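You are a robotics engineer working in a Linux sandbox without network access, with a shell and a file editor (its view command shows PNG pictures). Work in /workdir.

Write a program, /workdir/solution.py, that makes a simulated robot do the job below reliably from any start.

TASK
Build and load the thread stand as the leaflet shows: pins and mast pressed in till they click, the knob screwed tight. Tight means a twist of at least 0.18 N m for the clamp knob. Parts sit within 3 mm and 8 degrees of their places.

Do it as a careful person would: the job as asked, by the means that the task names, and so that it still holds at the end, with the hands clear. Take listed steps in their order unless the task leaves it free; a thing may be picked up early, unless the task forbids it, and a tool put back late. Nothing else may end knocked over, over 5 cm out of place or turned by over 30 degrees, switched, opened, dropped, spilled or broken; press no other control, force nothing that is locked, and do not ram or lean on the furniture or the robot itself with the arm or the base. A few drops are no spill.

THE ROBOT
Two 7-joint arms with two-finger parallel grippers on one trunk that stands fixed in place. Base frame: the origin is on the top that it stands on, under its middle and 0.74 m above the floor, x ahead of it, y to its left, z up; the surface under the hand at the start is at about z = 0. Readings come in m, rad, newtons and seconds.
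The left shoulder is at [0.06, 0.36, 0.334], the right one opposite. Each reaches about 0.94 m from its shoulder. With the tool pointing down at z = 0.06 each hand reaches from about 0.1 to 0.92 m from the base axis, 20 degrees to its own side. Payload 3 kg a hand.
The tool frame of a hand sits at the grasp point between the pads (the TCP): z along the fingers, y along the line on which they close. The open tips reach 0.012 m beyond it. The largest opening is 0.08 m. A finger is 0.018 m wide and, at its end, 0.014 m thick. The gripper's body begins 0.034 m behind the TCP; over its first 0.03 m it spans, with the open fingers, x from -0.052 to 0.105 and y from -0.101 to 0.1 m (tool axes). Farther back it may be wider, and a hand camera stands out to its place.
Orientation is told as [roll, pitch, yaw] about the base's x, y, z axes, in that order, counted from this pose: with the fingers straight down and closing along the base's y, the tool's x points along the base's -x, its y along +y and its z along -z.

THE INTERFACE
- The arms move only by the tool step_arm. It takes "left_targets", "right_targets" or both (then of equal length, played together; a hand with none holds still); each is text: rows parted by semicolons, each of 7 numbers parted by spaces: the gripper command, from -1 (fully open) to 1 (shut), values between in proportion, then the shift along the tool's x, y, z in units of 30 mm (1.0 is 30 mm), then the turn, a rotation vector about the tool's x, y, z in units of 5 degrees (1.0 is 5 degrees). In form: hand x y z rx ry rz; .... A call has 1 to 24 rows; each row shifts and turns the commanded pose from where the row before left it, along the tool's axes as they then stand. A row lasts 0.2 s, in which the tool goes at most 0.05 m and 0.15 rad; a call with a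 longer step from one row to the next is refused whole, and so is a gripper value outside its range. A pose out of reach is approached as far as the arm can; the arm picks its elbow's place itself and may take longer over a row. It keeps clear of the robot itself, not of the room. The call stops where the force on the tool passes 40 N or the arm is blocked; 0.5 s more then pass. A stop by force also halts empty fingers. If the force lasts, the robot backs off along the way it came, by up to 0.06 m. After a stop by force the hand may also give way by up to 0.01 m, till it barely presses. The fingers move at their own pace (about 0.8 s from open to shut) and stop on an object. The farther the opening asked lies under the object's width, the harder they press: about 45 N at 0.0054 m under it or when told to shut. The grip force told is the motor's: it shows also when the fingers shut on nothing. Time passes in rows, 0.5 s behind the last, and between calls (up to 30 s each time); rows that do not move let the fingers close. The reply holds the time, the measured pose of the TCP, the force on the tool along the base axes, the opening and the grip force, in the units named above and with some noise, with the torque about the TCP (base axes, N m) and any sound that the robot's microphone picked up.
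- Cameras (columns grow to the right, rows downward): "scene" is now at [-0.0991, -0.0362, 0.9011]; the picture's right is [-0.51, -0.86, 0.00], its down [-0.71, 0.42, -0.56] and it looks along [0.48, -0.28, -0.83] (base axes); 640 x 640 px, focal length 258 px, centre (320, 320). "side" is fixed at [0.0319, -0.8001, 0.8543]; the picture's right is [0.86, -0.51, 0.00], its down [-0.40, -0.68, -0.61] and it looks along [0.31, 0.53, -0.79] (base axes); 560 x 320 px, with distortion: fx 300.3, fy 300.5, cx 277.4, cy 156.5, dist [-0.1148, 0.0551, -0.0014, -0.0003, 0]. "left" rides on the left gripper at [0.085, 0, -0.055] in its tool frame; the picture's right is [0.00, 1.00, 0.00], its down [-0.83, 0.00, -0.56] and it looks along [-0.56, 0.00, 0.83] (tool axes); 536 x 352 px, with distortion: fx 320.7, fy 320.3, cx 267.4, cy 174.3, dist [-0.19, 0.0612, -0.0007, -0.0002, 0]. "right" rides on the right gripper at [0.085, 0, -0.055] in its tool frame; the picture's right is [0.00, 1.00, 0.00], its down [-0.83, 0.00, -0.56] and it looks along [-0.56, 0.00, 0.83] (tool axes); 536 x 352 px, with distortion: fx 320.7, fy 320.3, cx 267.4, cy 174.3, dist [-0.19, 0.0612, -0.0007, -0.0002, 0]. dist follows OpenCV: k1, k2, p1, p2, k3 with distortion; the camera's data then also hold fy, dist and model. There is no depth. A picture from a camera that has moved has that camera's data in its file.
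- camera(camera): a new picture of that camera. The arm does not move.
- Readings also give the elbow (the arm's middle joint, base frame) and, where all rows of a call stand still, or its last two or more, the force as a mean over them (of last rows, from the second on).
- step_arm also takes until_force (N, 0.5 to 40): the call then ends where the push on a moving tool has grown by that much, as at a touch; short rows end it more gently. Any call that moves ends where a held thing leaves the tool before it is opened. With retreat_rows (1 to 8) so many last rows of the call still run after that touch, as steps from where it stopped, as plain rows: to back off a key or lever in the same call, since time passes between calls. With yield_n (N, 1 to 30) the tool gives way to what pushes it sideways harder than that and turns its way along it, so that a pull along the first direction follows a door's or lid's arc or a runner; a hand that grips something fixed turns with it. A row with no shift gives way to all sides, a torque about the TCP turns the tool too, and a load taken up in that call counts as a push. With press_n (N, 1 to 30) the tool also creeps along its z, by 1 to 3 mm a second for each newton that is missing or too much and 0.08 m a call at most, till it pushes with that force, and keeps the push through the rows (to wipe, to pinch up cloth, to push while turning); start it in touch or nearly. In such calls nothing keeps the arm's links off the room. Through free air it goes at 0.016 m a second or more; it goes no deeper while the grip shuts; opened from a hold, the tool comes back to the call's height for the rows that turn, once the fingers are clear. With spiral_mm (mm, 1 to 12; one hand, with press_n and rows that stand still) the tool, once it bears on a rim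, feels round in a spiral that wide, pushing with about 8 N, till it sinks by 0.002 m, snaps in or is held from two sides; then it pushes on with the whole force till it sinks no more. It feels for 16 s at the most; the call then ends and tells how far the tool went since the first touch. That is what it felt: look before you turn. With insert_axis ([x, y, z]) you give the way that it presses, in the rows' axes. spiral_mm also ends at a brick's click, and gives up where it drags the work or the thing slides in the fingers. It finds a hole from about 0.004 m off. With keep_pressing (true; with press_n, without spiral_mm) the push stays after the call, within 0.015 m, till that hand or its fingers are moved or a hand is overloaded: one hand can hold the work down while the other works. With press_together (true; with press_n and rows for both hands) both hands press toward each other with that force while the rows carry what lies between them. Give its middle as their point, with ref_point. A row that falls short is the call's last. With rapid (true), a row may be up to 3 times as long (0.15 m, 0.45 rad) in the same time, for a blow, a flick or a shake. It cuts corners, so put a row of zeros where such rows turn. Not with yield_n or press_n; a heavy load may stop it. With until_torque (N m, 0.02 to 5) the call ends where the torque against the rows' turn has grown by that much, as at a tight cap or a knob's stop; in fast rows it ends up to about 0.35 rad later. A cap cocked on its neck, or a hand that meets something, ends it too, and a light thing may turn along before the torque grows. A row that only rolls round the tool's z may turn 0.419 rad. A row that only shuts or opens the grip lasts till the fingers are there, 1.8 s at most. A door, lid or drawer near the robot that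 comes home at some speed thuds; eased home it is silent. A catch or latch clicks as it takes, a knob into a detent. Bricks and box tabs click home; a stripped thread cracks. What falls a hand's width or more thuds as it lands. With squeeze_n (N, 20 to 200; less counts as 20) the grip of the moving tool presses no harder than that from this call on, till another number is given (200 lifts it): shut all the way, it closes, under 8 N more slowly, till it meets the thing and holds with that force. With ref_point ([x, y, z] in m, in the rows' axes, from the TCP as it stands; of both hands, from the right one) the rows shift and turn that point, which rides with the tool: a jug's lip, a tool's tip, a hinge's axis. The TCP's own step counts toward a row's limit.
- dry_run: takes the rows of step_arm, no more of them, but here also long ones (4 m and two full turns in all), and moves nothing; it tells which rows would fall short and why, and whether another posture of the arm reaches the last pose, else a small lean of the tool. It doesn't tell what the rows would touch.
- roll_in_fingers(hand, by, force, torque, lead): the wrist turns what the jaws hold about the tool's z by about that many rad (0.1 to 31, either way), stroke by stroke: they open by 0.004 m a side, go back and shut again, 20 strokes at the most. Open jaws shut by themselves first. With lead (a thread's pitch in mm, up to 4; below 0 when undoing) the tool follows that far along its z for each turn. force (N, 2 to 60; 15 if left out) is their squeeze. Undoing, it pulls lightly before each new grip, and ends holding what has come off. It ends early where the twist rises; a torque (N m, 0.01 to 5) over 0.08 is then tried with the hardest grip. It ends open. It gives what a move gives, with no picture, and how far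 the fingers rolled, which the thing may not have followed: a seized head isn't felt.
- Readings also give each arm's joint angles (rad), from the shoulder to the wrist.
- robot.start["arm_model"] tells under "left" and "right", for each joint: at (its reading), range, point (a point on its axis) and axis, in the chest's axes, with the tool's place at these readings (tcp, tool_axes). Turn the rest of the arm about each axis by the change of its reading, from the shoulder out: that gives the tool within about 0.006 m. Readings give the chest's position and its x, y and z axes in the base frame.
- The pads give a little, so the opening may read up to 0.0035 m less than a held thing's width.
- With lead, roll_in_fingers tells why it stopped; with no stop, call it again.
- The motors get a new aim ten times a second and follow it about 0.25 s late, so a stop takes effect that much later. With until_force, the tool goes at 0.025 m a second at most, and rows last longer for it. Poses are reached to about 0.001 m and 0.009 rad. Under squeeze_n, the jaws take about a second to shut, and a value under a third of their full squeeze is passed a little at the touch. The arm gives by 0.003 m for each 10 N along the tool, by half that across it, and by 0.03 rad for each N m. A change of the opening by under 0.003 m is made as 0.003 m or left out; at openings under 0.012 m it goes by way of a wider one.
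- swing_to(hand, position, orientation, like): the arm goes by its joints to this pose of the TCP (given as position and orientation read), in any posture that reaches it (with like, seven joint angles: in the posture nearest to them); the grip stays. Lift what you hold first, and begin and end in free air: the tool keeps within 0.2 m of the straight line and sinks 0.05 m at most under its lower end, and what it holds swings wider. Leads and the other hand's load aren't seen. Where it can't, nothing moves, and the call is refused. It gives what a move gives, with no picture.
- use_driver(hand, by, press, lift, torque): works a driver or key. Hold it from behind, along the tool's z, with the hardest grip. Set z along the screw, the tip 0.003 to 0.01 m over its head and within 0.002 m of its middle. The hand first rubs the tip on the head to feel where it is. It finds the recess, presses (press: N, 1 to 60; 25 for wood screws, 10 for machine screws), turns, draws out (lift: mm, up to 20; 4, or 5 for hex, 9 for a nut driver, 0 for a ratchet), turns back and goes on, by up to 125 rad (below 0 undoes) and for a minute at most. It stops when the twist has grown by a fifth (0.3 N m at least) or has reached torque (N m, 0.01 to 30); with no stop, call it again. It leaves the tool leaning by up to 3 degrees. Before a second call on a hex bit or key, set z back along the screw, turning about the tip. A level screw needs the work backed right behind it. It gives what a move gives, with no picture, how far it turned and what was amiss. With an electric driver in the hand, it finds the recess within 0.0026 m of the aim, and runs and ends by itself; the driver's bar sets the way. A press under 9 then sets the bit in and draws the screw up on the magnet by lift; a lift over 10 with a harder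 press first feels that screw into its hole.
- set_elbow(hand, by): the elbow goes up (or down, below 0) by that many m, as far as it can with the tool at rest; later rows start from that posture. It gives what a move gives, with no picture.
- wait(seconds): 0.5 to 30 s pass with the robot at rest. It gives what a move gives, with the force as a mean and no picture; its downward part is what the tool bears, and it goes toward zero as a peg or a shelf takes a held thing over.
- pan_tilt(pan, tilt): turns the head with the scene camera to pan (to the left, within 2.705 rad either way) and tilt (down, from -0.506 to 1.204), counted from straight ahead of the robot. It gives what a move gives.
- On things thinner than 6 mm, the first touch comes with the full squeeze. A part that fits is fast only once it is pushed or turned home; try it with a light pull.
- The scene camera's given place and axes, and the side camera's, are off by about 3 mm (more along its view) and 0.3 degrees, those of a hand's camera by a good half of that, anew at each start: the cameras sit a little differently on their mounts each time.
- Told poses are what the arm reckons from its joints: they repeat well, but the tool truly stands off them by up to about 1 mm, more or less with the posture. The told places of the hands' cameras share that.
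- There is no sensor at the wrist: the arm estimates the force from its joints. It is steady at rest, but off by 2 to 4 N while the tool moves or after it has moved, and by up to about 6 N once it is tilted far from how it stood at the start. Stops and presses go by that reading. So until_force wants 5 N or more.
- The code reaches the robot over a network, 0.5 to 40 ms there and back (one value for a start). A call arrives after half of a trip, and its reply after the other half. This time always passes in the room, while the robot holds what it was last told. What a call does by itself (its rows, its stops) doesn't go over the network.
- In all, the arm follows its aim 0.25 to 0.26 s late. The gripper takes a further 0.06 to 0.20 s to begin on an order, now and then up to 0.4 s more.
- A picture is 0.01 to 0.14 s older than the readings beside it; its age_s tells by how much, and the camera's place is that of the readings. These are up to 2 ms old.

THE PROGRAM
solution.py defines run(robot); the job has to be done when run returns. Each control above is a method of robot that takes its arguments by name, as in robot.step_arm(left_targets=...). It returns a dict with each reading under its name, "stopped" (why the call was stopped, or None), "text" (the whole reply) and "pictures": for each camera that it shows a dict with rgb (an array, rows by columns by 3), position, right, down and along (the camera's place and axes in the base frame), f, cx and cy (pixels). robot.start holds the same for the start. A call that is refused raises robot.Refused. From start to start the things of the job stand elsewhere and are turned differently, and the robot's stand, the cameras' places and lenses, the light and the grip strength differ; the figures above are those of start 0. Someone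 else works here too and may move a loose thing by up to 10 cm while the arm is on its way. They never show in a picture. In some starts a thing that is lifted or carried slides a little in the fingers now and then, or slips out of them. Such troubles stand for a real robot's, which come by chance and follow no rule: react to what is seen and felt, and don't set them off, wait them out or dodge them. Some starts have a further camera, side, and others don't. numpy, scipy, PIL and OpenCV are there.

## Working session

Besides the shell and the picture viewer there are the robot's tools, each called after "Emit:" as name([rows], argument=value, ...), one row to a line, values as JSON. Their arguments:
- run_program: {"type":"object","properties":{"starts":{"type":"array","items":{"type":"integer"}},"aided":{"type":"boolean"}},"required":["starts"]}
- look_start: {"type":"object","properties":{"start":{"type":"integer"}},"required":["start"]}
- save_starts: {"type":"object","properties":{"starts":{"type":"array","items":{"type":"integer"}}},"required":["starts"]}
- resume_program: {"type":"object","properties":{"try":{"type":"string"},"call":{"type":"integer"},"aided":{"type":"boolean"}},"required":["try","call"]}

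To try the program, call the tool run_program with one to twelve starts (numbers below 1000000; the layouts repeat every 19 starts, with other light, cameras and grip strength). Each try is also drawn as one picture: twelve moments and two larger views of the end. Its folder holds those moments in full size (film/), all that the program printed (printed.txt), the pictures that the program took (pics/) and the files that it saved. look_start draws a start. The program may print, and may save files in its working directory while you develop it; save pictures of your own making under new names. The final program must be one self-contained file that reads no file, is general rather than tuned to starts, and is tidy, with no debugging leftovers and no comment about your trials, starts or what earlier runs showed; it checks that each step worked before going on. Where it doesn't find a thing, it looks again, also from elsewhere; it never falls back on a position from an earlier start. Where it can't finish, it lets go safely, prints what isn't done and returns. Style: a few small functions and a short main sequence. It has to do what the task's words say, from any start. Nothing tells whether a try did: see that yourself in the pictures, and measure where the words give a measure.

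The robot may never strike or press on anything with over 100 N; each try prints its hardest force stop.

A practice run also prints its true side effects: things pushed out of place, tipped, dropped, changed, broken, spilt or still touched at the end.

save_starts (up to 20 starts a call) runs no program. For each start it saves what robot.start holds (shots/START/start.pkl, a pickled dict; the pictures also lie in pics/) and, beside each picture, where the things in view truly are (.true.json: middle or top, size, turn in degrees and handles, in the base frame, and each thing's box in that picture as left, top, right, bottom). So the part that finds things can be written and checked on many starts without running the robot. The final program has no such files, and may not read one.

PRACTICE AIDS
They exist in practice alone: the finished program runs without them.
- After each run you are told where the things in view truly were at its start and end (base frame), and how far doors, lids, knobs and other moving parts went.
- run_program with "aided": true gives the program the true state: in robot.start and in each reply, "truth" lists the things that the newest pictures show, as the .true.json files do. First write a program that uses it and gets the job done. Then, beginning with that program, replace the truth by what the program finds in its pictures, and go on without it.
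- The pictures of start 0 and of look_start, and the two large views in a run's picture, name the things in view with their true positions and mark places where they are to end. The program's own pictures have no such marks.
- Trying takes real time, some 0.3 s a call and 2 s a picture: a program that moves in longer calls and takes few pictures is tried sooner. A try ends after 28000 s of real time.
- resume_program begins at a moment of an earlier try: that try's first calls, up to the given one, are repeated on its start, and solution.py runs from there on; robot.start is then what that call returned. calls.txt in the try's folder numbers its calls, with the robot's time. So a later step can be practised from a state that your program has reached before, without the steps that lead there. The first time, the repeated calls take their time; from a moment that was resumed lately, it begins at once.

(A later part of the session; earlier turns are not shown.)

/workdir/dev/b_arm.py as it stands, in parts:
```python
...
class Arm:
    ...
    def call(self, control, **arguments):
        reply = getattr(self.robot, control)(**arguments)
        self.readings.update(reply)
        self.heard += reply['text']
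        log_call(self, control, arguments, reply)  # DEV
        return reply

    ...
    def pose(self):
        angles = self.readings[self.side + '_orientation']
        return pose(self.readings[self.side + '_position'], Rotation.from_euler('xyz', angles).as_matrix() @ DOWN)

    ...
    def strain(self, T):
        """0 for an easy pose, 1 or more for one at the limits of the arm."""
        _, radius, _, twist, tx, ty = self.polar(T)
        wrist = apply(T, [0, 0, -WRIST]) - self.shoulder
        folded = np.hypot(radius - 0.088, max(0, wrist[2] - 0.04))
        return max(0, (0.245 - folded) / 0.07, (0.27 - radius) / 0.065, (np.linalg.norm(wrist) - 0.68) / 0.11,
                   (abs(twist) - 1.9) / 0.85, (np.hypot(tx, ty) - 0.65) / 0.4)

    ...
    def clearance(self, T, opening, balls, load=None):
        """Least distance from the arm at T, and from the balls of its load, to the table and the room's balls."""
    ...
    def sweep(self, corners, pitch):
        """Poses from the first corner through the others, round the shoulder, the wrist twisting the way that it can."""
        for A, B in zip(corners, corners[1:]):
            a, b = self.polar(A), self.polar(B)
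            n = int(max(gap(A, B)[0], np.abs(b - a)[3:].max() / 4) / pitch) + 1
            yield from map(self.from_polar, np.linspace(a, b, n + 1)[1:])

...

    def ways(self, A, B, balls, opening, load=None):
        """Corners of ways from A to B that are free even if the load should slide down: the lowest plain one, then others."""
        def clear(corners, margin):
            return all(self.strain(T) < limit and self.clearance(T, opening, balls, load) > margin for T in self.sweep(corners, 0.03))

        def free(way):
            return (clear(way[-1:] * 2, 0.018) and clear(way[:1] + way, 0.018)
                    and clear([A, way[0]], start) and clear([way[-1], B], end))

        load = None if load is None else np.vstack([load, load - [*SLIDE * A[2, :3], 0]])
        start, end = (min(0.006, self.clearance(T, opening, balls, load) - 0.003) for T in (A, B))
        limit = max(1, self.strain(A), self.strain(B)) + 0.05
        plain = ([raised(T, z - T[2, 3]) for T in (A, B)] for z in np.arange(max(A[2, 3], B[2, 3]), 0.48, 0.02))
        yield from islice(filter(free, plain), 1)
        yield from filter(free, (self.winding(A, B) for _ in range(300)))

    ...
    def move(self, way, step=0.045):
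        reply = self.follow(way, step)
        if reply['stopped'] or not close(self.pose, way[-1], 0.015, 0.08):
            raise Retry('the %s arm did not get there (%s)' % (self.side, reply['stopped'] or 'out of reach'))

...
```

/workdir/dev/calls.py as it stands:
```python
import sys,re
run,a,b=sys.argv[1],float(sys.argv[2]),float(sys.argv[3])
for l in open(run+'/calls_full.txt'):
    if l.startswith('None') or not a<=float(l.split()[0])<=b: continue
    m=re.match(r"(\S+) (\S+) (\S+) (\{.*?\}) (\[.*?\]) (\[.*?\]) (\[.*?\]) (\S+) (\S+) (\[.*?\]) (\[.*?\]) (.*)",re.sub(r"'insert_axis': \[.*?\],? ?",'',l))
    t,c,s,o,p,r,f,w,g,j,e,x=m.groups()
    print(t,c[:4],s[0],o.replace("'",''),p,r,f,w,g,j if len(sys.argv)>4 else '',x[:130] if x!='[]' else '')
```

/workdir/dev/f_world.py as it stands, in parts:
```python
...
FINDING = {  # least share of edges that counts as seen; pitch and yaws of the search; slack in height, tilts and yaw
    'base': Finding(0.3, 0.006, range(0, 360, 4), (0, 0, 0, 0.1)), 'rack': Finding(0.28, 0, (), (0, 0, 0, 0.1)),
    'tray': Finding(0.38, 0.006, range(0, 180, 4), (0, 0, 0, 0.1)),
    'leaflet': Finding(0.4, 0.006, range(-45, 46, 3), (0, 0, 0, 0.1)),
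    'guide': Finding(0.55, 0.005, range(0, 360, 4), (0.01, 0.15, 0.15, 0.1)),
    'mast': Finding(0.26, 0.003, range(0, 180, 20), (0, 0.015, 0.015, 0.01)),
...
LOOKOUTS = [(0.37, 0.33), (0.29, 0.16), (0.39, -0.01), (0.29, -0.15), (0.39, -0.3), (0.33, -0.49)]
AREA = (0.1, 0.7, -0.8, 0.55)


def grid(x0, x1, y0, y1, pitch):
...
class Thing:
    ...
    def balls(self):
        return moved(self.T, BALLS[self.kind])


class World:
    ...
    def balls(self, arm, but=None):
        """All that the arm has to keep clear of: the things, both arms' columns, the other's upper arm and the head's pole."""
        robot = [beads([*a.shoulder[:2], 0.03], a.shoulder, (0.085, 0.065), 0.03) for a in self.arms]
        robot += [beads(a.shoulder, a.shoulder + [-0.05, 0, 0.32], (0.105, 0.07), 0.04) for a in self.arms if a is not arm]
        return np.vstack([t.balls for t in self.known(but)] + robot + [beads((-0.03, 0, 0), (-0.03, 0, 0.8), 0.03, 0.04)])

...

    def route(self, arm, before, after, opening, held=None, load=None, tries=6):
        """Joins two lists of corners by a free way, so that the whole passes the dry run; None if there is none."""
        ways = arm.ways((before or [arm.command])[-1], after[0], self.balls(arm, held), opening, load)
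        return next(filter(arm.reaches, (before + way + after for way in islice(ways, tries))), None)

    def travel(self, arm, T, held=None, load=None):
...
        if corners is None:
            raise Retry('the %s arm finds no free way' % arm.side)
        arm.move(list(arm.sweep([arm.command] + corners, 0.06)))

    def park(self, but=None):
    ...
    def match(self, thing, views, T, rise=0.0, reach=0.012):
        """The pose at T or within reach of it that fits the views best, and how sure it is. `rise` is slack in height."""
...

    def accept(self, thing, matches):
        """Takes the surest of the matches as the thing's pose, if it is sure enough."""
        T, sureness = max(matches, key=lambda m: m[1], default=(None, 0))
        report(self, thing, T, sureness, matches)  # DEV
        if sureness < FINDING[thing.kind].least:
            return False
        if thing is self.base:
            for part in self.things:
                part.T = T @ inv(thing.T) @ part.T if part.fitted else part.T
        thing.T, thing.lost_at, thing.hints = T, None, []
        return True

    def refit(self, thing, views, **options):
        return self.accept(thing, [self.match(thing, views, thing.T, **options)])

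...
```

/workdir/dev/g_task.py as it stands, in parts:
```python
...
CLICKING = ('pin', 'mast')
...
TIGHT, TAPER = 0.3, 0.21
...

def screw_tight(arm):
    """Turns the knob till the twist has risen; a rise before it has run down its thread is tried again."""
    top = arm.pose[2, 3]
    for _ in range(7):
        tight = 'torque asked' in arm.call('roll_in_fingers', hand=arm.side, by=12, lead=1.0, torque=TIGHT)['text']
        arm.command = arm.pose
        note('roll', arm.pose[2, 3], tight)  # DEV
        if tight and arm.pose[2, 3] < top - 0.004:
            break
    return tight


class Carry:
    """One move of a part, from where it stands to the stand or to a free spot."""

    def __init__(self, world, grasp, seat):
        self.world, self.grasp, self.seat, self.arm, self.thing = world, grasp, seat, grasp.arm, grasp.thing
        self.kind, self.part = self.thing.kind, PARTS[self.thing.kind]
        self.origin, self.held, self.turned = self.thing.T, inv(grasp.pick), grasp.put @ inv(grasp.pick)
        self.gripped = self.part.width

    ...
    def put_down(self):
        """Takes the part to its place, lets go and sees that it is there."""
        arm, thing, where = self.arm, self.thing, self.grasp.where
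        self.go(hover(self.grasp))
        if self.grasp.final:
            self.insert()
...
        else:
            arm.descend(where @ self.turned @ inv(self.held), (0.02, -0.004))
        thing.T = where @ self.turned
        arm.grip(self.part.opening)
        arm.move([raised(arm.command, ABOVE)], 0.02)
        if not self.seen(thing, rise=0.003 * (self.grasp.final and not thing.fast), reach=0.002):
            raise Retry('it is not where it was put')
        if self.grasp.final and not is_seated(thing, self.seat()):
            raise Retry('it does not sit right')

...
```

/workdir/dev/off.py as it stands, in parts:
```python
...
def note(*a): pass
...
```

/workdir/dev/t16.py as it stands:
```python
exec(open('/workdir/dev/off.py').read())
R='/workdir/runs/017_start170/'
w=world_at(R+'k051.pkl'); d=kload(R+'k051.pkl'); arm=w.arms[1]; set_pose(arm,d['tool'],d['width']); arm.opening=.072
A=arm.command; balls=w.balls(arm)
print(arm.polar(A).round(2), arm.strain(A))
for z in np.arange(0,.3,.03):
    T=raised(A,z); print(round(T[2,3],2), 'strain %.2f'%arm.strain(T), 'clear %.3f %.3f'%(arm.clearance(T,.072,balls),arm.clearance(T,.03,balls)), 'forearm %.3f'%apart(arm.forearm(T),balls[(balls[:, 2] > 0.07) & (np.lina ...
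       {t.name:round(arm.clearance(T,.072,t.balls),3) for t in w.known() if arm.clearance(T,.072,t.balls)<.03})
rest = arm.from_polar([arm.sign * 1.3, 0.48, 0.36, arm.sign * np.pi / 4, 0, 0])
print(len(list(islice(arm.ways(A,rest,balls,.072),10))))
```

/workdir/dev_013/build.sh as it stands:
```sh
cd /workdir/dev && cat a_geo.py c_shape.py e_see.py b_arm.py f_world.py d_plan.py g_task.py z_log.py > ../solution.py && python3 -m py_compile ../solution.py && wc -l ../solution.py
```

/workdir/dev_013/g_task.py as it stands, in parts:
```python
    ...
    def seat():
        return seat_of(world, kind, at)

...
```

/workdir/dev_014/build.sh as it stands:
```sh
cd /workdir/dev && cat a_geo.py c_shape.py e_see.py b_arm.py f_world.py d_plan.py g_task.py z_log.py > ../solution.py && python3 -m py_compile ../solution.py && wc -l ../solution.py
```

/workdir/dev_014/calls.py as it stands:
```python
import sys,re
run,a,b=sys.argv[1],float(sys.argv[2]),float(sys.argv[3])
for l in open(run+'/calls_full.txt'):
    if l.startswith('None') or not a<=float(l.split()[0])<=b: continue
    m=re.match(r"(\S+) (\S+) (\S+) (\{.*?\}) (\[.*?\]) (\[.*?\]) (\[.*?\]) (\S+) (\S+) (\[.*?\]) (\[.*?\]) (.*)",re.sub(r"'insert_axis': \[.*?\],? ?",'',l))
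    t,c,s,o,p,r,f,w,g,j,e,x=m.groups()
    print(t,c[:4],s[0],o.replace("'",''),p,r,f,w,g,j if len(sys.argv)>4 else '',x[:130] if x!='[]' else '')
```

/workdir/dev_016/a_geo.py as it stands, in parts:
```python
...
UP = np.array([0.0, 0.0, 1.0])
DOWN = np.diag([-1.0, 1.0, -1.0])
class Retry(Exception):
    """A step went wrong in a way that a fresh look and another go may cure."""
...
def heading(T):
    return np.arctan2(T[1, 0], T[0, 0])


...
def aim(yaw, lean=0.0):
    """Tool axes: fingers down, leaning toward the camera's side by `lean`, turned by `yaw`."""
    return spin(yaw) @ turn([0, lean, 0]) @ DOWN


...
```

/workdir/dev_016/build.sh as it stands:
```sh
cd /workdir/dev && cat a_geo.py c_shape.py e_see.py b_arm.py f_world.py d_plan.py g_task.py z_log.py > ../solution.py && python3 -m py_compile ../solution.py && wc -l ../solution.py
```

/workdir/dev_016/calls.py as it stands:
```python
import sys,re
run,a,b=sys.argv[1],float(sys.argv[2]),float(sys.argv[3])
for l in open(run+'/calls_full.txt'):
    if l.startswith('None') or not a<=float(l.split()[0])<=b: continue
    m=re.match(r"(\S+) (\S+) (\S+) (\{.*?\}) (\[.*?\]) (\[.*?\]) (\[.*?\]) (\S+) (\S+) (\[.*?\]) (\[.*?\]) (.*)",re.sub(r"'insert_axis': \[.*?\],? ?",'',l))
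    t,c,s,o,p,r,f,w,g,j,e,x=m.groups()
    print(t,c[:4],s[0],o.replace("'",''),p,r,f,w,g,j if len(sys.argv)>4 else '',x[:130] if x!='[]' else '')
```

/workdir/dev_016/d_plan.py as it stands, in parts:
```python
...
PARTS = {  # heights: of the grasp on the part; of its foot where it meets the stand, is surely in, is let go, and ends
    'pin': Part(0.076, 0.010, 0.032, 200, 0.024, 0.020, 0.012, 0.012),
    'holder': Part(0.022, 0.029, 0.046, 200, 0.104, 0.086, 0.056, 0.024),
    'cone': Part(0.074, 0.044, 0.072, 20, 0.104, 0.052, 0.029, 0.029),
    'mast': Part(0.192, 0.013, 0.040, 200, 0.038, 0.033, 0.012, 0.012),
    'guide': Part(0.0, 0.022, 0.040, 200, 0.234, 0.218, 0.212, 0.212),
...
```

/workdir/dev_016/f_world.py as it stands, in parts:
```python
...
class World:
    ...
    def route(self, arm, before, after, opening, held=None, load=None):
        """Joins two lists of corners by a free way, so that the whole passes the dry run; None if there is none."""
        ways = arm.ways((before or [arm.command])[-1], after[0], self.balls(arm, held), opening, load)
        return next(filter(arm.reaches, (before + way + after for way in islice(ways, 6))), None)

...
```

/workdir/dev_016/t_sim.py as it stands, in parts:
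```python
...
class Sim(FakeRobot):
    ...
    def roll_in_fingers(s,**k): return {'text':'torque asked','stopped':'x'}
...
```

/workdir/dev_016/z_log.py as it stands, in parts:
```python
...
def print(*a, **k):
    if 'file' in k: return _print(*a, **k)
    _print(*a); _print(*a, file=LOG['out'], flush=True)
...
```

```bash
cd /workdir; grep -n "roll_in" runs/017_start162/calls.txt | cut -c1-200; grep "roll_in" runs/017_start162/calls_full.txt | cut -c1-420;  grep "roll_in" runs/017_start168/calls_full.txt | cut -c1-420; grep "roll_in" runs/017_start164/calls_full.txt | cut -c1-420; cat > solution.py <<'E'
def run(robot):
    for i in range(18):
        r = robot.roll_in_fingers(hand='right', by=2.4, lead=1.0, torque=0.3)
        c = robot.camera(camera='right')
        t = {x['name']: x for x in c['truth']}
        print(i, r['right_position'], r['right_orientation'], r['right_force'], r['right_gripper_width'], (r['stopped'] or '')[:30],
              [(t[n]['yaw'], t[n]['centre']) for n in ('thread guide', 'clamp knob') if n in t])
        if 'torque asked' in r['text']:
            break
E
```

```text
350:350 572.8 s roll_in_fingers
351:351 615.3 s roll_in_fingers
352:352 666.4 s roll_in_fingers
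353:353 692.8 s roll_in_fingers
572.8 roll_in_fingers right {'hand': 'right', 'by': 12, 'lead': 1.0, 'torque': 0.3} [0.2852, -0.0488, 0.2432] [0.005, -0.002, 2.256] [-0.4, -0.2, -0.6] 0.0454 0.1 [-0.937, 1.037, 1.929, 2.62, -0.997, 1.278, -0.564] [0.2749, -0.5219, 0.5201] ['fingers rolled: 12.008', 'strokes: 6']
615.3 roll_in_fingers right {'hand': 'right', 'by': 12, 'lead': 1.0, 'torque': 0.3} [0.285, -0.0487, 0.2406] [0.005, 0.005, -0.323] [-1.1, -1.3, -0.2] 0.0454 0.1 [-1.241, 0.621, 2.157, 2.679, -0.635, 0.941, 1.745] [0.1719, -0.477, 0.618] ['fingers rolled: 12.008', 'strokes: 5']
666.4 roll_in_fingers right {'hand': 'right', 'by': 12, 'lead': 1.0, 'torque': 0.3} [0.2851, -0.049, 0.2383] [0.017, 0.0, 0.234] [-0.5, -0.5, -0.8] 0.0454 0.0 [-1.161, 0.702, 2.072, 2.676, -0.733, 0.981, 1.255] [0.196, -0.491, 0.6008] ['fingers rolled: 12.008', 'strokes: 5']
692.8 roll_in_fingers right {'hand': 'right', 'by': 12, 'lead': 1.0, 'torque': 0.3} [0.2855, -0.0485, 0.2377] [0.009, -0.018, 1.293] [-0.4, -0.5, -1.0] 0.0461 0.1 [-1.021, 0.894, 1.958, 2.651, -0.913, 1.124, 0.325] [0.2438, -0.5132, 0.5562] ['fingers rolled: 3.072', 'strokes: 3', 'stopped: the twist at the wrist rose to the torque asked for']
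558.8 roll_in_fingers right {'hand': 'right', 'by': 12, 'lead': 1.0, 'torque': 0.3} [0.2198, -0.0394, 0.2439] [0.021, -0.009, -0.571] [-2.7, 1.0, -2.4] 0.0454 0.0 [0.288, -0.682, 0.869, 2.761, 0.625, 0.942, 1.211] [-0.1091, -0.3451, 0.6131] ['fingers rolled: 12.008', 'strokes: 5']
609.8 roll_in_fingers right {'hand': 'right', 'by': 12, 'lead': 1.0, 'torque': 0.3} [0.2197, -0.0394, 0.2416] [0.016, -0.022, -0.01] [-0.2, 0.8, -0.7] 0.0452 0.0 [0.532, -0.557, 0.623, 2.787, 0.408, 0.84, 0.819] [-0.0591, -0.3741, 0.6379] ['fingers rolled: 12.008', 'strokes: 5']
661.8 roll_in_fingers right {'hand': 'right', 'by': 12, 'lead': 1.0, 'torque': 0.3} [0.2196, -0.0392, 0.2397] [-0.012, -0.023, 0.546] [-1.2, 0.1, -2.9] 0.0451 0.0 [0.668, -0.504, 0.482, 2.791, 0.283, 0.813, 0.358] [-0.0328, -0.3849, 0.6459] ['fingers rolled: 12.008', 'strokes: 5']
686.5 roll_in_fingers right {'hand': 'right', 'by': 12, 'lead': 1.0, 'torque': 0.3} [0.2197, -0.0381, 0.2391] [-0.016, -0.007, 1.417] [-1.2, 0.2, -1.5] 0.0452 0.0 [0.831, -0.469, 0.304, 2.793, 0.173, 0.796, -0.433] [-0.007, -0.3969, 0.6519] ['fingers rolled: 1.99', 'strokes: 4', 'stopped: the twist at the wrist rose to the torque asked for']
584.9 roll_in_fingers right {'hand': 'right', 'by': 12, 'lead': 1.0, 'torque': 0.3} [0.2773, 0.0023, 0.2447] [0.005, -0.007, -0.81] [0.4, -1.6, 1.2] 0.0452 0.3 [0.11, -0.408, 0.932, 2.578, 0.424, 0.859, 1.525] [-0.0268, -0.3028, 0.6439] ['fingers rolled: 12.008', 'strokes: 5']
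635.2 roll_in_fingers right {'hand': 'right', 'by': 12, 'lead': 1.0, 'torque': 0.3} [0.2773, 0.0024, 0.2417] [-0.01, -0.007, -0.248] [-0.1, 0.1, 0.8] 0.0452 0.2 [0.372, -0.302, 0.668, 2.585, 0.243, 0.819, 1.098] [0.011, -0.3239, 0.655] ['fingers rolled: 12.008', 'strokes: 5']
686.8 roll_in_fingers right {'hand': 'right', 'by': 12, 'lead': 1.0, 'torque': 0.3} [0.2768, 0.0022, 0.2383] [-0.021, -0.005, 0.314] [-0.7, 0.5, 0.7] 0.0452 0.1 [0.3, -0.314, 0.747, 2.587, 0.265, 0.817, 0.522] [0.0051, -0.3181, 0.6531] ['fingers rolled: 12.008', 'strokes: 5']
714.1 roll_in_fingers right {'hand': 'right', 'by': 12, 'lead': 1.0, 'torque': 0.3} [0.2768, 0.0016, 0.2374] [-0.014, 0.014, 1.264] [-0.8, -1.8, 0.3] 0.0456 0.0 [0.485, -0.272, 0.559, 2.594, 0.176, 0.799, -0.361] [0.0239, -0.3301, 0.6568] ['fingers rolled: 2.618', 'strokes: 4', 'stopped: the twist at the wrist rose to the torque asked for']
```

Emit:
resume_program(try="017_start162", call=349, aided=true)

```text
start 162: the program ran to its end; ended at 835 s after 34 calls; force stops 0; side effects: none; picture: runs/018_start162/film.png
truly, at the start (base frame, m): thread stand base middle [0.242, -0.043, 0.019], turned -98.0 degrees; cone holder middle [0.235, 0.186, 0.019], turned -90.0 degrees; red thread cone middle [0.325, 0.274, 0.052], turned -90.0 degrees; cone holder middle [0.325, 0.186, 0.019], turned -90.0 degrees; cream thread cone middle [0.415, 0.274, 0.052], turned -90.0 degrees; cone holder middle [0.395, -0.001, 0.015], turned -46.0 degrees; blue thread cone middle [0.235, 0.274, 0.052], turned -90.0 degrees; thread guide middle [0.29, -0.328, 0.019], turned -180.0 degrees; spool pin middle [0.23, -0.255, 0.05], turned -90.0 degrees; spool pin middle [0.29, -0.255, 0.05], turned -90.0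 degrees; spool pin middle [0.35, -0.255, 0.05], turned -90.0 degrees; guide mast middle [0.42, -0.255, 0.115], turned -90.0 degrees; clamp knob middle [0.43, -0.345, 0.013], turned -90.0 degrees; thread stand leaflet middle [0.589, -0.112, 0.133], turned -90.0 degrees; pin tray middle [0.325, -0.3, 0.013], turned -90.0 degrees; cone tray middle [0.325, 0.23, 0.006], turned -90.0 degrees
truly, at the end (base frame, m): thread stand base middle [0.242, -0.043, 0.019], turned -98.0 degrees; cone holder middle [0.211, -0.125, 0.039], turned 156.0 degrees; red thread cone middle [0.235, 0.044, 0.077], turned -113.0 degrees; cone holder middle [0.223, -0.04, 0.039], turned -67.0 degrees; cream thread cone middle [0.223, -0.04, 0.077], turned -143.0 degrees; cone holder middle [0.234, 0.044, 0.039], turned -24.0 degrees; blue thread cone middle [0.21, -0.124, 0.077], turned -68.0 degrees; thread guide middle [0.256, -0.045, 0.218], turned -98.0 degrees; spool pin middle [0.234, 0.044, 0.058], turned -69.0 degrees; spool pin middle [0.223, -0.04, 0.058], turned -68.0 degrees; spool pin middle [0.211, -0.124, 0.058], turned 52.0 degrees; guide mast middle [0.285, -0.049, 0.123], turned -98.0 degrees; clamp knob middle [0.285, -0.049, 0.233], turned 8.0 degrees; thread stand leaflet middle [0.589, -0.112, 0.133], turned -90.0 degrees; pin tray middle [0.325, -0.3, 0.013], turned -90.0 degrees; cone tray middle [0.325, 0.23, 0.006], turned -90.0 degrees
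0 [0.2853, -0.0487, 0.2461] [-0.002, 0.005, 1.375] [-0.2, -1.0, -1.5] 0.0458  [(-98.0, [0.256, -0.045, 0.218]), (-132.0, [0.285, -0.049, 0.239])]
1 [0.2852, -0.049, 0.2457] [-0.004, 0.002, 1.063] [-0.3, -0.7, -0.6] 0.0448  [(-98.0, [0.256, -0.045, 0.218]), (90.0, [0.285, -0.049, 0.238])]
2 [0.285, -0.0495, 0.2455] [-0.005, 0.002, 0.737] [-0.8, -0.9, -0.8] 0.0445  [(-98.0, [0.256, -0.045, 0.218]), (-47.0, [0.285, -0.049, 0.238])]
3 [0.2853, -0.0487, 0.245] [-0.009, -0.004, -0.623] [0.1, -0.9, 0.3] 0.0454  [(-98.0, [0.256, -0.045, 0.218]), (178.0, [0.285, -0.049, 0.238])]
4 [0.2858, -0.0485, 0.245] [-0.015, 0.003, 0.129] [0.1, -1.5, -0.4] 0.0443  [(-98.0, [0.256, -0.045, 0.218]), (42.0, [0.285, -0.049, 0.237])]
5 [0.2855, -0.0486, 0.2445] [-0.019, -0.003, -0.183] [-1.0, -1.6, -0.6] 0.0443  [(-98.0, [0.256, -0.045, 0.218]), (-95.0, [0.285, -0.049, 0.237])]
6 [0.2852, -0.0491, 0.2432] [-0.014, -0.001, -0.499] [-0.9, 0.3, -0.6] 0.0453  [(-98.0, [0.256, -0.045, 0.218]), (127.0, [0.285, -0.049, 0.236])]
7 [0.2854, -0.049, 0.2425] [-0.002, 0.018, 1.273] [0.2, -0.6, -0.9] 0.0451  [(-98.0, [0.255, -0.045, 0.218]), (-11.0, [0.285, -0.049, 0.236])]
8 [0.2853, -0.0485, 0.2414] [-0.001, 0.014, 0.951] [-1.4, -0.7, 0.6] 0.0453  [(-98.0, [0.255, -0.045, 0.218]), (-147.0, [0.285, -0.049, 0.236])]
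9 [0.2854, -0.0487, 0.2415] [-0.003, 0.017, 0.63] [-0.7, -0.8, -1.1] 0.0453  [(-98.0, [0.255, -0.045, 0.218]), (74.0, [0.285, -0.049, 0.235])]
10 [0.285, -0.0488, 0.2412] [-0.009, 0.017, 0.316] [0.0, -0.7, -1.0] 0.0442  [(-98.0, [0.255, -0.045, 0.218]), (-64.0, [0.285, -0.049, 0.235])]
11 [0.2854, -0.0488, 0.2412] [-0.012, 0.012, 0.002] [0.1, -0.6, -0.5] 0.0454  [(-98.0, [0.255, -0.045, 0.218]), (160.0, [0.285, -0.049, 0.235])]
12 [0.2853, -0.0488, 0.2405] [-0.014, 0.009, -0.316] [0.0, -0.1, -0.8] 0.0454  [(-98.0, [0.256, -0.045, 0.218]), (21.0, [0.285, -0.049, 0.234])]
13 [0.2853, -0.0488, 0.2394] [-0.007, 0.004, -0.623] [0.0, -0.9, -0.5] 0.0438  [(-98.0, [0.256, -0.045, 0.218]), (-116.0, [0.285, -0.049, 0.234])]
14 [0.2857, -0.0486, 0.2403] [0.009, 0.014, 0.134] [0.0, -1.5, -0.4] 0.0451  [(-98.0, [0.256, -0.045, 0.218]), (107.0, [0.285, -0.049, 0.233])]
15 [0.2859, -0.049, 0.2397] [0.005, 0.012, -0.185] [-0.9, -0.9, -0.1] 0.0454  [(-98.0, [0.256, -0.045, 0.218]), (10.0, [0.285, -0.049, 0.233])]
16 [0.2865, -0.0481, 0.2397] [0.012, 0.003, 0.672] [0.0, -1.2, 0.4] 0.0458 the twist at the wrist rose to [(-98.0, [0.256, -0.045, 0.218]), (8.0, [0.285, -0.049, 0.233])]
```

```bash
cd /workdir; sh dev/build.sh; awk '/== mast/,/== guide/' runs/017_start156/log.txt | cut -c1-170| grep -v " dry "; t=$(grep "== mast" runs/017_start156/log.txt | head -1 | tr -d '[]' | awk '{print $1}'); python dev/calls.py runs/017_start156 $((t+18)) $((t+52)) | cut -c1-150; grep -B3 -E "^(knob|holder|guide): (the f|it is not)" runs/017_start1{53,58,67}/log.txt | cut -c18-190; grep "see.*knob" runs/017_start153/log.txt | tail -5 | cut -c1-150
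```

```text
1212 ../solution.py
[ 498] == mast right cost 0.1683 fails 0 direct [-0.25, 0.38, 0.2, 1.09, -0.0, 0.0] [0.45, 0.31, 0.2, -1.44, 0.0, 0.0]
[ 502]   see k043 mast 0.51  [0.4326, -0.4544, 0.004] yaw 93.1 tilt 0.1 err [1.4, -1.6, -0.0]
[ 517] in hand [-1.4206, -0.2405, -0.0184]
[ 517]   see k044 base 0.66  [0.3284, -0.2687, 0.0] yaw -11.9 tilt 0.0 err [1.4, -0.7, -0.0]
[ 523] down [-0.4276, -0.2271, 1.1155] steps [[-1.0,0.5,0.8],[0.1,0.8,0.6],[0.6,-0.4,-0.7],[-0.5,0.1,0.1]]
[ 531] in hand [-0.6185, -0.7632, -0.0046]
[ 531]   see k045 base 0.64  [0.3284, -0.2687, 0.0] yaw -12.0 tilt 0.0 err [1.4, -0.7, -0.0]
[ 535] down [0.1223, 0.3703, 24.6053] steps [[-1.7,-0.0,-0.6],[0.3,0.1,0.6],[-0.3,-0.5,-0.8],[0.2,-0.0,0.7]]
[ 537] in hand [0.6788, -0.7493, 0.0017]
[ 537]   see k046 base 0.65  [0.3281, -0.2687, 0.0] yaw -11.9 tilt 0.0 err [1.1, -0.7, -0.0]
[ 543] down [0.0172, -0.1522, 2.4922] steps [[-1.3,-0.3,0.1],[-0.3,0.1,-0.0],[0.8,-0.3,0.2],[-0.2,0.5,-0.4]]
[ 546] step_arm ['heard: snap']
[ 550]   see k047 mast 0.50  [0.3357, -0.2263, 0.012] yaw -11.9 tilt 0.0 err [-0.3, -0.3, -0.0]
[ 550] == guide right cost 1.6954 fails 0 direct [-0.64, 0.34, 0.03, -0.42, -0.02, 0.52] [0.26, 0.42, 0.23, -1.25, 0.0, 0.55]
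516.8 step r {} [0.3393, -0.2266, 0.2654] [0.0, 0.007, -0.211] [-0.6, 0.3, -0.3] 0.0101 35.3  
518.1 step r {until_force: 6} [0.3392, -0.225, 0.2531] [-0.005, 0.026, -0.211] [0.1, -0.6, -0.7] 0.0101 35.1  
519.1 step r {until_force: 6} [0.3397, -0.225, 0.2449] [-0.003, 0.023, -0.209] [-0.9, -0.1, -0.2] 0.0101 35.2  
520.0 step r {until_force: 6} [0.3401, -0.2264, 0.2366] [-0.002, 0.023, -0.209] [-0.7, 0.4, 0.8] 0.0101 35.5  
520.7 step r {until_force: 6} [0.339, -0.2259, 0.2324] [-0.002, 0.023, -0.211] [-0.4, 0.0, 1.0] 0.0101 34.5  
522.8 step r {until_force: 6} [0.3391, -0.2262, 0.2054] [-0.002, 0.023, -0.211] [-0.6, 0.5, 1.3] 0.0101 34.5  ["stopped in row 7 (right hand): the for
524.3 step r {press_n: 15, } [0.3395, -0.2254, 0.2052] [-0.005, 0.023, -0.208] [-4.9, 1.6, 14.6] 0.0101 34.6  
525.8 step r {press_n: 20, } [0.3395, -0.2254, 0.2051] [-0.004, 0.021, -0.209] [-5.2, 1.5, 18.6] 0.0101 34.6  
527.3 step r {press_n: 25, } [0.3395, -0.2253, 0.205] [-0.003, 0.017, -0.208] [-5.7, 2.1, 22.3] 0.0101 34.6  
528.8 step r {press_n: 30, } [0.3396, -0.2249, 0.2048] [-0.003, 0.016, -0.209] [-9.5, 1.5, 30.8] 0.0101 34.6  
530.7 step r {} [0.3378, -0.2273, 0.2551] [-0.003, 0.007, -0.218] [0.2, 0.1, -1.2] 0.0101 34.8  
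531.6 step r {until_force: 6} [0.3375, -0.2254, 0.2517] [-0.002, 0.016, -0.21] [0.2, -0.3, -0.1] 0.0101 34.7  
532.5 step r {until_force: 6} [0.3395, -0.2253, 0.2449] [-0.002, 0.016, -0.21] [0.4, -0.2, 0.0] 0.0101 35.4  
533.4 step r {until_force: 6} [0.3391, -0.2259, 0.2365] [-0.002, 0.017, -0.21] [0.7, -0.4, -0.2] 0.0101 35.1  
534.1 step r {until_force: 6} [0.3394, -0.2254, 0.233] [-0.002, 0.016, -0.21] [0.1, -0.2, 0.2] 0.0101 34.9  
535.2 step r {until_force: 6} [0.3393, -0.225, 0.2289] [-0.002, 0.016, -0.21] [-0.2, 0.8, -0.2] 0.0101 35.3  ["stopped in row 3 (right hand): the forc
536.7 step r {} [0.3377, -0.2269, 0.2647] [-0.002, 0.007, -0.209] [0.1, 0.3, 0.0] 0.0101 34.9  
537.9 step r {until_force: 6} [0.3373, -0.2267, 0.251] [-0.002, 0.007, -0.209] [-0.3, 0.4, 0.4] 0.0101 34.9  
538.8 step r {until_force: 6} [0.3383, -0.2263, 0.2429] [-0.002, 0.007, -0.209] [0.1, 0.3, 0.6] 0.0101 34.7  
539.7 step r {until_force: 6} [0.3394, -0.2267, 0.2361] [-0.002, 0.007, -0.209] [0.0, 1.1, -0.5] 0.0101 35.2  
540.6 step r {until_force: 6} [0.3384, -0.2259, 0.2305] [-0.002, 0.007, -0.209] [0.6, 1.0, -0.3] 0.0101 34.9  
542.7 step r {until_force: 6} [0.3386, -0.2266, 0.2054] [-0.002, 0.007, -0.209] [-0.7, 0.3, 0.7] 0.0101 35.3  ["stopped in row 7 (right hand): the for
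544.2 step r {press_n: 15, } [0.3386, -0.2264, 0.2051] [-0.002, 0.005, -0.209] [-0.9, -0.5, 13.9] 0.0101 34.7  
545.7 step r {press_n: 20, } [0.3373, -0.2257, 0.2031] [0.0, 0.005, -0.211] [-12.0, 3.0, 20.7] 0.0101 35.1  ['heard: snap']
547.2 step r {press_n: 15, } [0.3374, -0.2257, 0.203] [0.0, 0.007, -0.209] [-11.3, 3.3, 19.3] 0.0101 35.3  
549.1 step r {} [0.3372, -0.2256, 0.203] [0.0, 0.005, -0.21] [-0.2, 0.5, 1.0] 0.04 0.1  
/log.txt-[ 580]   see k057 guide 0.79  [0.2913, -0.0917, 0.211] yaw 144.4 tilt 0.9 err [-0.3, 0.8, -1.0]
/log.txt-[ 580] == knob right cost 1.3683 fails 0 direct [0.01, 0.38, 0.02, -0.8, 0.0, 0.0] [0.86, 0.35, 0.25, 0.09, 0.0, 0.0]
/log.txt-[ 586]   see k058 knob 0.47  [0.4364, -0.3524, 0.004] yaw 0.0 tilt 0.0 err [-0.6, -0.4, 0.0]
/log.txt:knob: the fingers met something on their way to it

/log.txt-[ 296] down [-0.225, -0.1842, -3.3975] steps [[0.5,0.7,0.6],[0.3,-0.1,0.1],[0.3,-0.3,0.2],[-0.2,-0.2,0.6]]
/log.txt-[ 296] down [-0.225, -0.1842, -3.3975]
/log.txt-[ 298]   see k029 holder 0.24 NO  [0.2563, 0.0018, 0.0227] yaw 49.5 tilt 0.0 err [-0.7, 0.8, -1.3]
/log.txt:holder: it is not where it was put

/log.txt-[ 567] down [0.3076, 0.0499, -2.5656] steps [[-0.1,0.1,0.3],[0.2,-0.1,-0.2],[-0.8,-0.4,-0.3],[0.3,0.0,1.4]]
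/log.txt-[ 567] down [0.3076, 0.0499, -2.5656]
/log.txt-[ 569]   see k057 guide 0.50 NO  [0.314, 0.0022, 0.2107] yaw 155.9 tilt 0.9 err [1.2, -0.5, -0.8]
/log.txt:guide: it is not where it was put
[ 586]   see k058 knob 0.47  [0.4364, -0.3524, 0.004] yaw 0.0 tilt 0.0 err [-0.6, -0.4, 0.0]
[ 637]   see k067 knob 0.04 NO ['0.02'] [0.2902, -0.0927, 0.224] yaw 144.3 tilt 0.0 err [-129.8, 212.3, 220.0]
[ 637]   see k067 knob 0.70 ['0.28'] [0.4203, -0.3045, 0.004] yaw 0.0 tilt 0.0 err [0.3, 0.5, 0.0]
[ 648]   see k068 knob 0.53  [0.4194, -0.3044, 0.004] yaw 0.0 tilt 0.0 err [-0.6, 0.6, 0.0]
[ 848]   see k070 knob 0.47  [0.2905, -0.0931, 0.224] yaw 39.3 tilt 0.0 err [-0.5, -0.1, -0.0]
```

```bash
cd /workdir; python - <<'E'
def sub(f, a, b):
    s=open(f).read(); assert s.count(a)==1, (f,a,s.count(a)); open(f,'w').write(s.replace(a,b))
B,F,G='dev/b_arm.py','dev/f_world.py','dev/g_task.py'
sub(B,"def ways(self, A, B, balls, opening, load=None):","def ways(self, A, B, balls, opening, load, margin):")
sub(B,'''        def clear(corners, margin):
            return all(self.strain(T) < limit and self.clearance(T, opening, balls, load) > margin for T in self.sweep(corners, 0.03))
''','''        def clear(corners, room):
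            return all(self.strain(T) < limit and self.clearance(T, opening, balls, load) > room for T in self.sweep(corners, 0.03))
''')
sub(B,"clear(way[-1:] * 2, 0.018) and clear(way[:1] + way, 0.018)","clear(way[-1:] * 2, margin) and clear(way[:1] + way, margin)")
sub(B,"(min(0.006, self.clearance(","(min(margin / 3, self.clearance(")
sub(F,"held=None, load=None, tries=6):","held=None, load=None, margin=MARGIN):")
sub(F,"self.balls(arm, held), opening, load)","self.balls(arm, held), opening, load, margin)")
sub(F,"islice(ways, tries)","islice(ways, 6)")
sub(F,'''        corners = self.route(arm, [], [T], max(arm.opening, arm.width), held, load, 40)
        if corners is None:
            raise Retry('the %s arm finds no free way' % arm.side)
        arm.move(list(arm.sweep([arm.command] + corners, 0.06)))
''','''        """Moves the arm to T by a free way; where only a narrow one is left, it goes slowly."""
        for share in (1, 1, 1, 0.6, 0.6, 0.3):
            corners = self.route(arm, [], [T], max(arm.opening, arm.width), held, load, share * MARGIN)
            if corners:
                note('narrow', share) if share < 1 else 0  # DEV
                return arm.move(list(arm.sweep([arm.command] + corners, 0.06 * share)), 0.045 * share)
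        raise Retry('the %s arm finds no free way' % arm.side)
''')
sub(F,"AREA = (0.1, 0.7, -0.8, 0.55)\n","AREA = (0.1, 0.7, -0.8, 0.55)\nMARGIN = 0.018\n")
sub(F,"def accept(self, thing, matches):","def accept(self, thing, matches, strictness=1.0):")
sub(F,"if sureness < FINDING[thing.kind].least:","if sureness < strictness * FINDING[thing.kind].least:")
sub(F,"[self.match(thing, views, thing.T, **options)])","[self.match(thing, views, thing.T, **options)], 0.8)")
s=open(G).read()
a=s.index('def screw_tight'); b=s.index('class Carry')
s=s[:a]+'''def screw_tight(arm, seat):
    """Runs the knob down its six turns till the twist has risen, the fingertips staying well above the guide."""
    arm.opening = PARTS['knob'].opening
    for turns in range(2, 16, 2):
        tight = 'torque asked' in arm.call('roll_in_fingers', hand=arm.side, by=4 * np.pi, lead=1.0, torque=TIGHT)['text']
        arm.command = arm.pose
        note('roll', arm.pose[2, 3], tight)  # DEV
        if tight and turns >= 6:
            break
        height = PARTS['knob'].grasp + 0.003 + 0.001 * max(0, 6 - turns)
        arm.move([pose(seat[:3, 3] + height * UP, aim(heading(arm.pose @ pose(R=DOWN))))], 0.005)
    return tight


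'''+s[b:]
open(G,'w').write(s)
sub(G,'''            where, thing.fast = self.seat(), screw_tight(arm) if self.kind == 'knob' else self.kind in CLICKING
''','''            where = self.seat()
            thing.fast = screw_tight(arm, where) if self.kind == 'knob' else self.kind in CLICKING
''')
E
sh dev/build.sh; cat dev/build.sh; sed -i 's/print(len(list(islice(arm.ways(A,rest,balls,.072),10))))/print([len(list(islice(arm.ways(A,rest,balls,.072,None,m),10))) for m in (.018,.0108,.0054)])/' dev/t16.py; python dev/t16.py | tail -1;  timeout 500 python dev/t_sim.py 18 | cut -c1-300
```

```text
1219 ../solution.py
cd /workdir/dev && cat a_geo.py c_shape.py e_see.py b_arm.py f_world.py d_plan.py g_task.py z_log.py > ../solution.py && python3 -m py_compile ../solution.py && wc -l ../solution.py
[6, 10, 10]
18 OK 16s rows 1234 dry 53 piL 0.0 piL 0.0 piL 0.5 hoR 0.0 hoR 0.4 hoR 0.5 reR 0.0 crL 0.0 blR 0.0 maR 0.0 guR 2.0 knR 1.3
```

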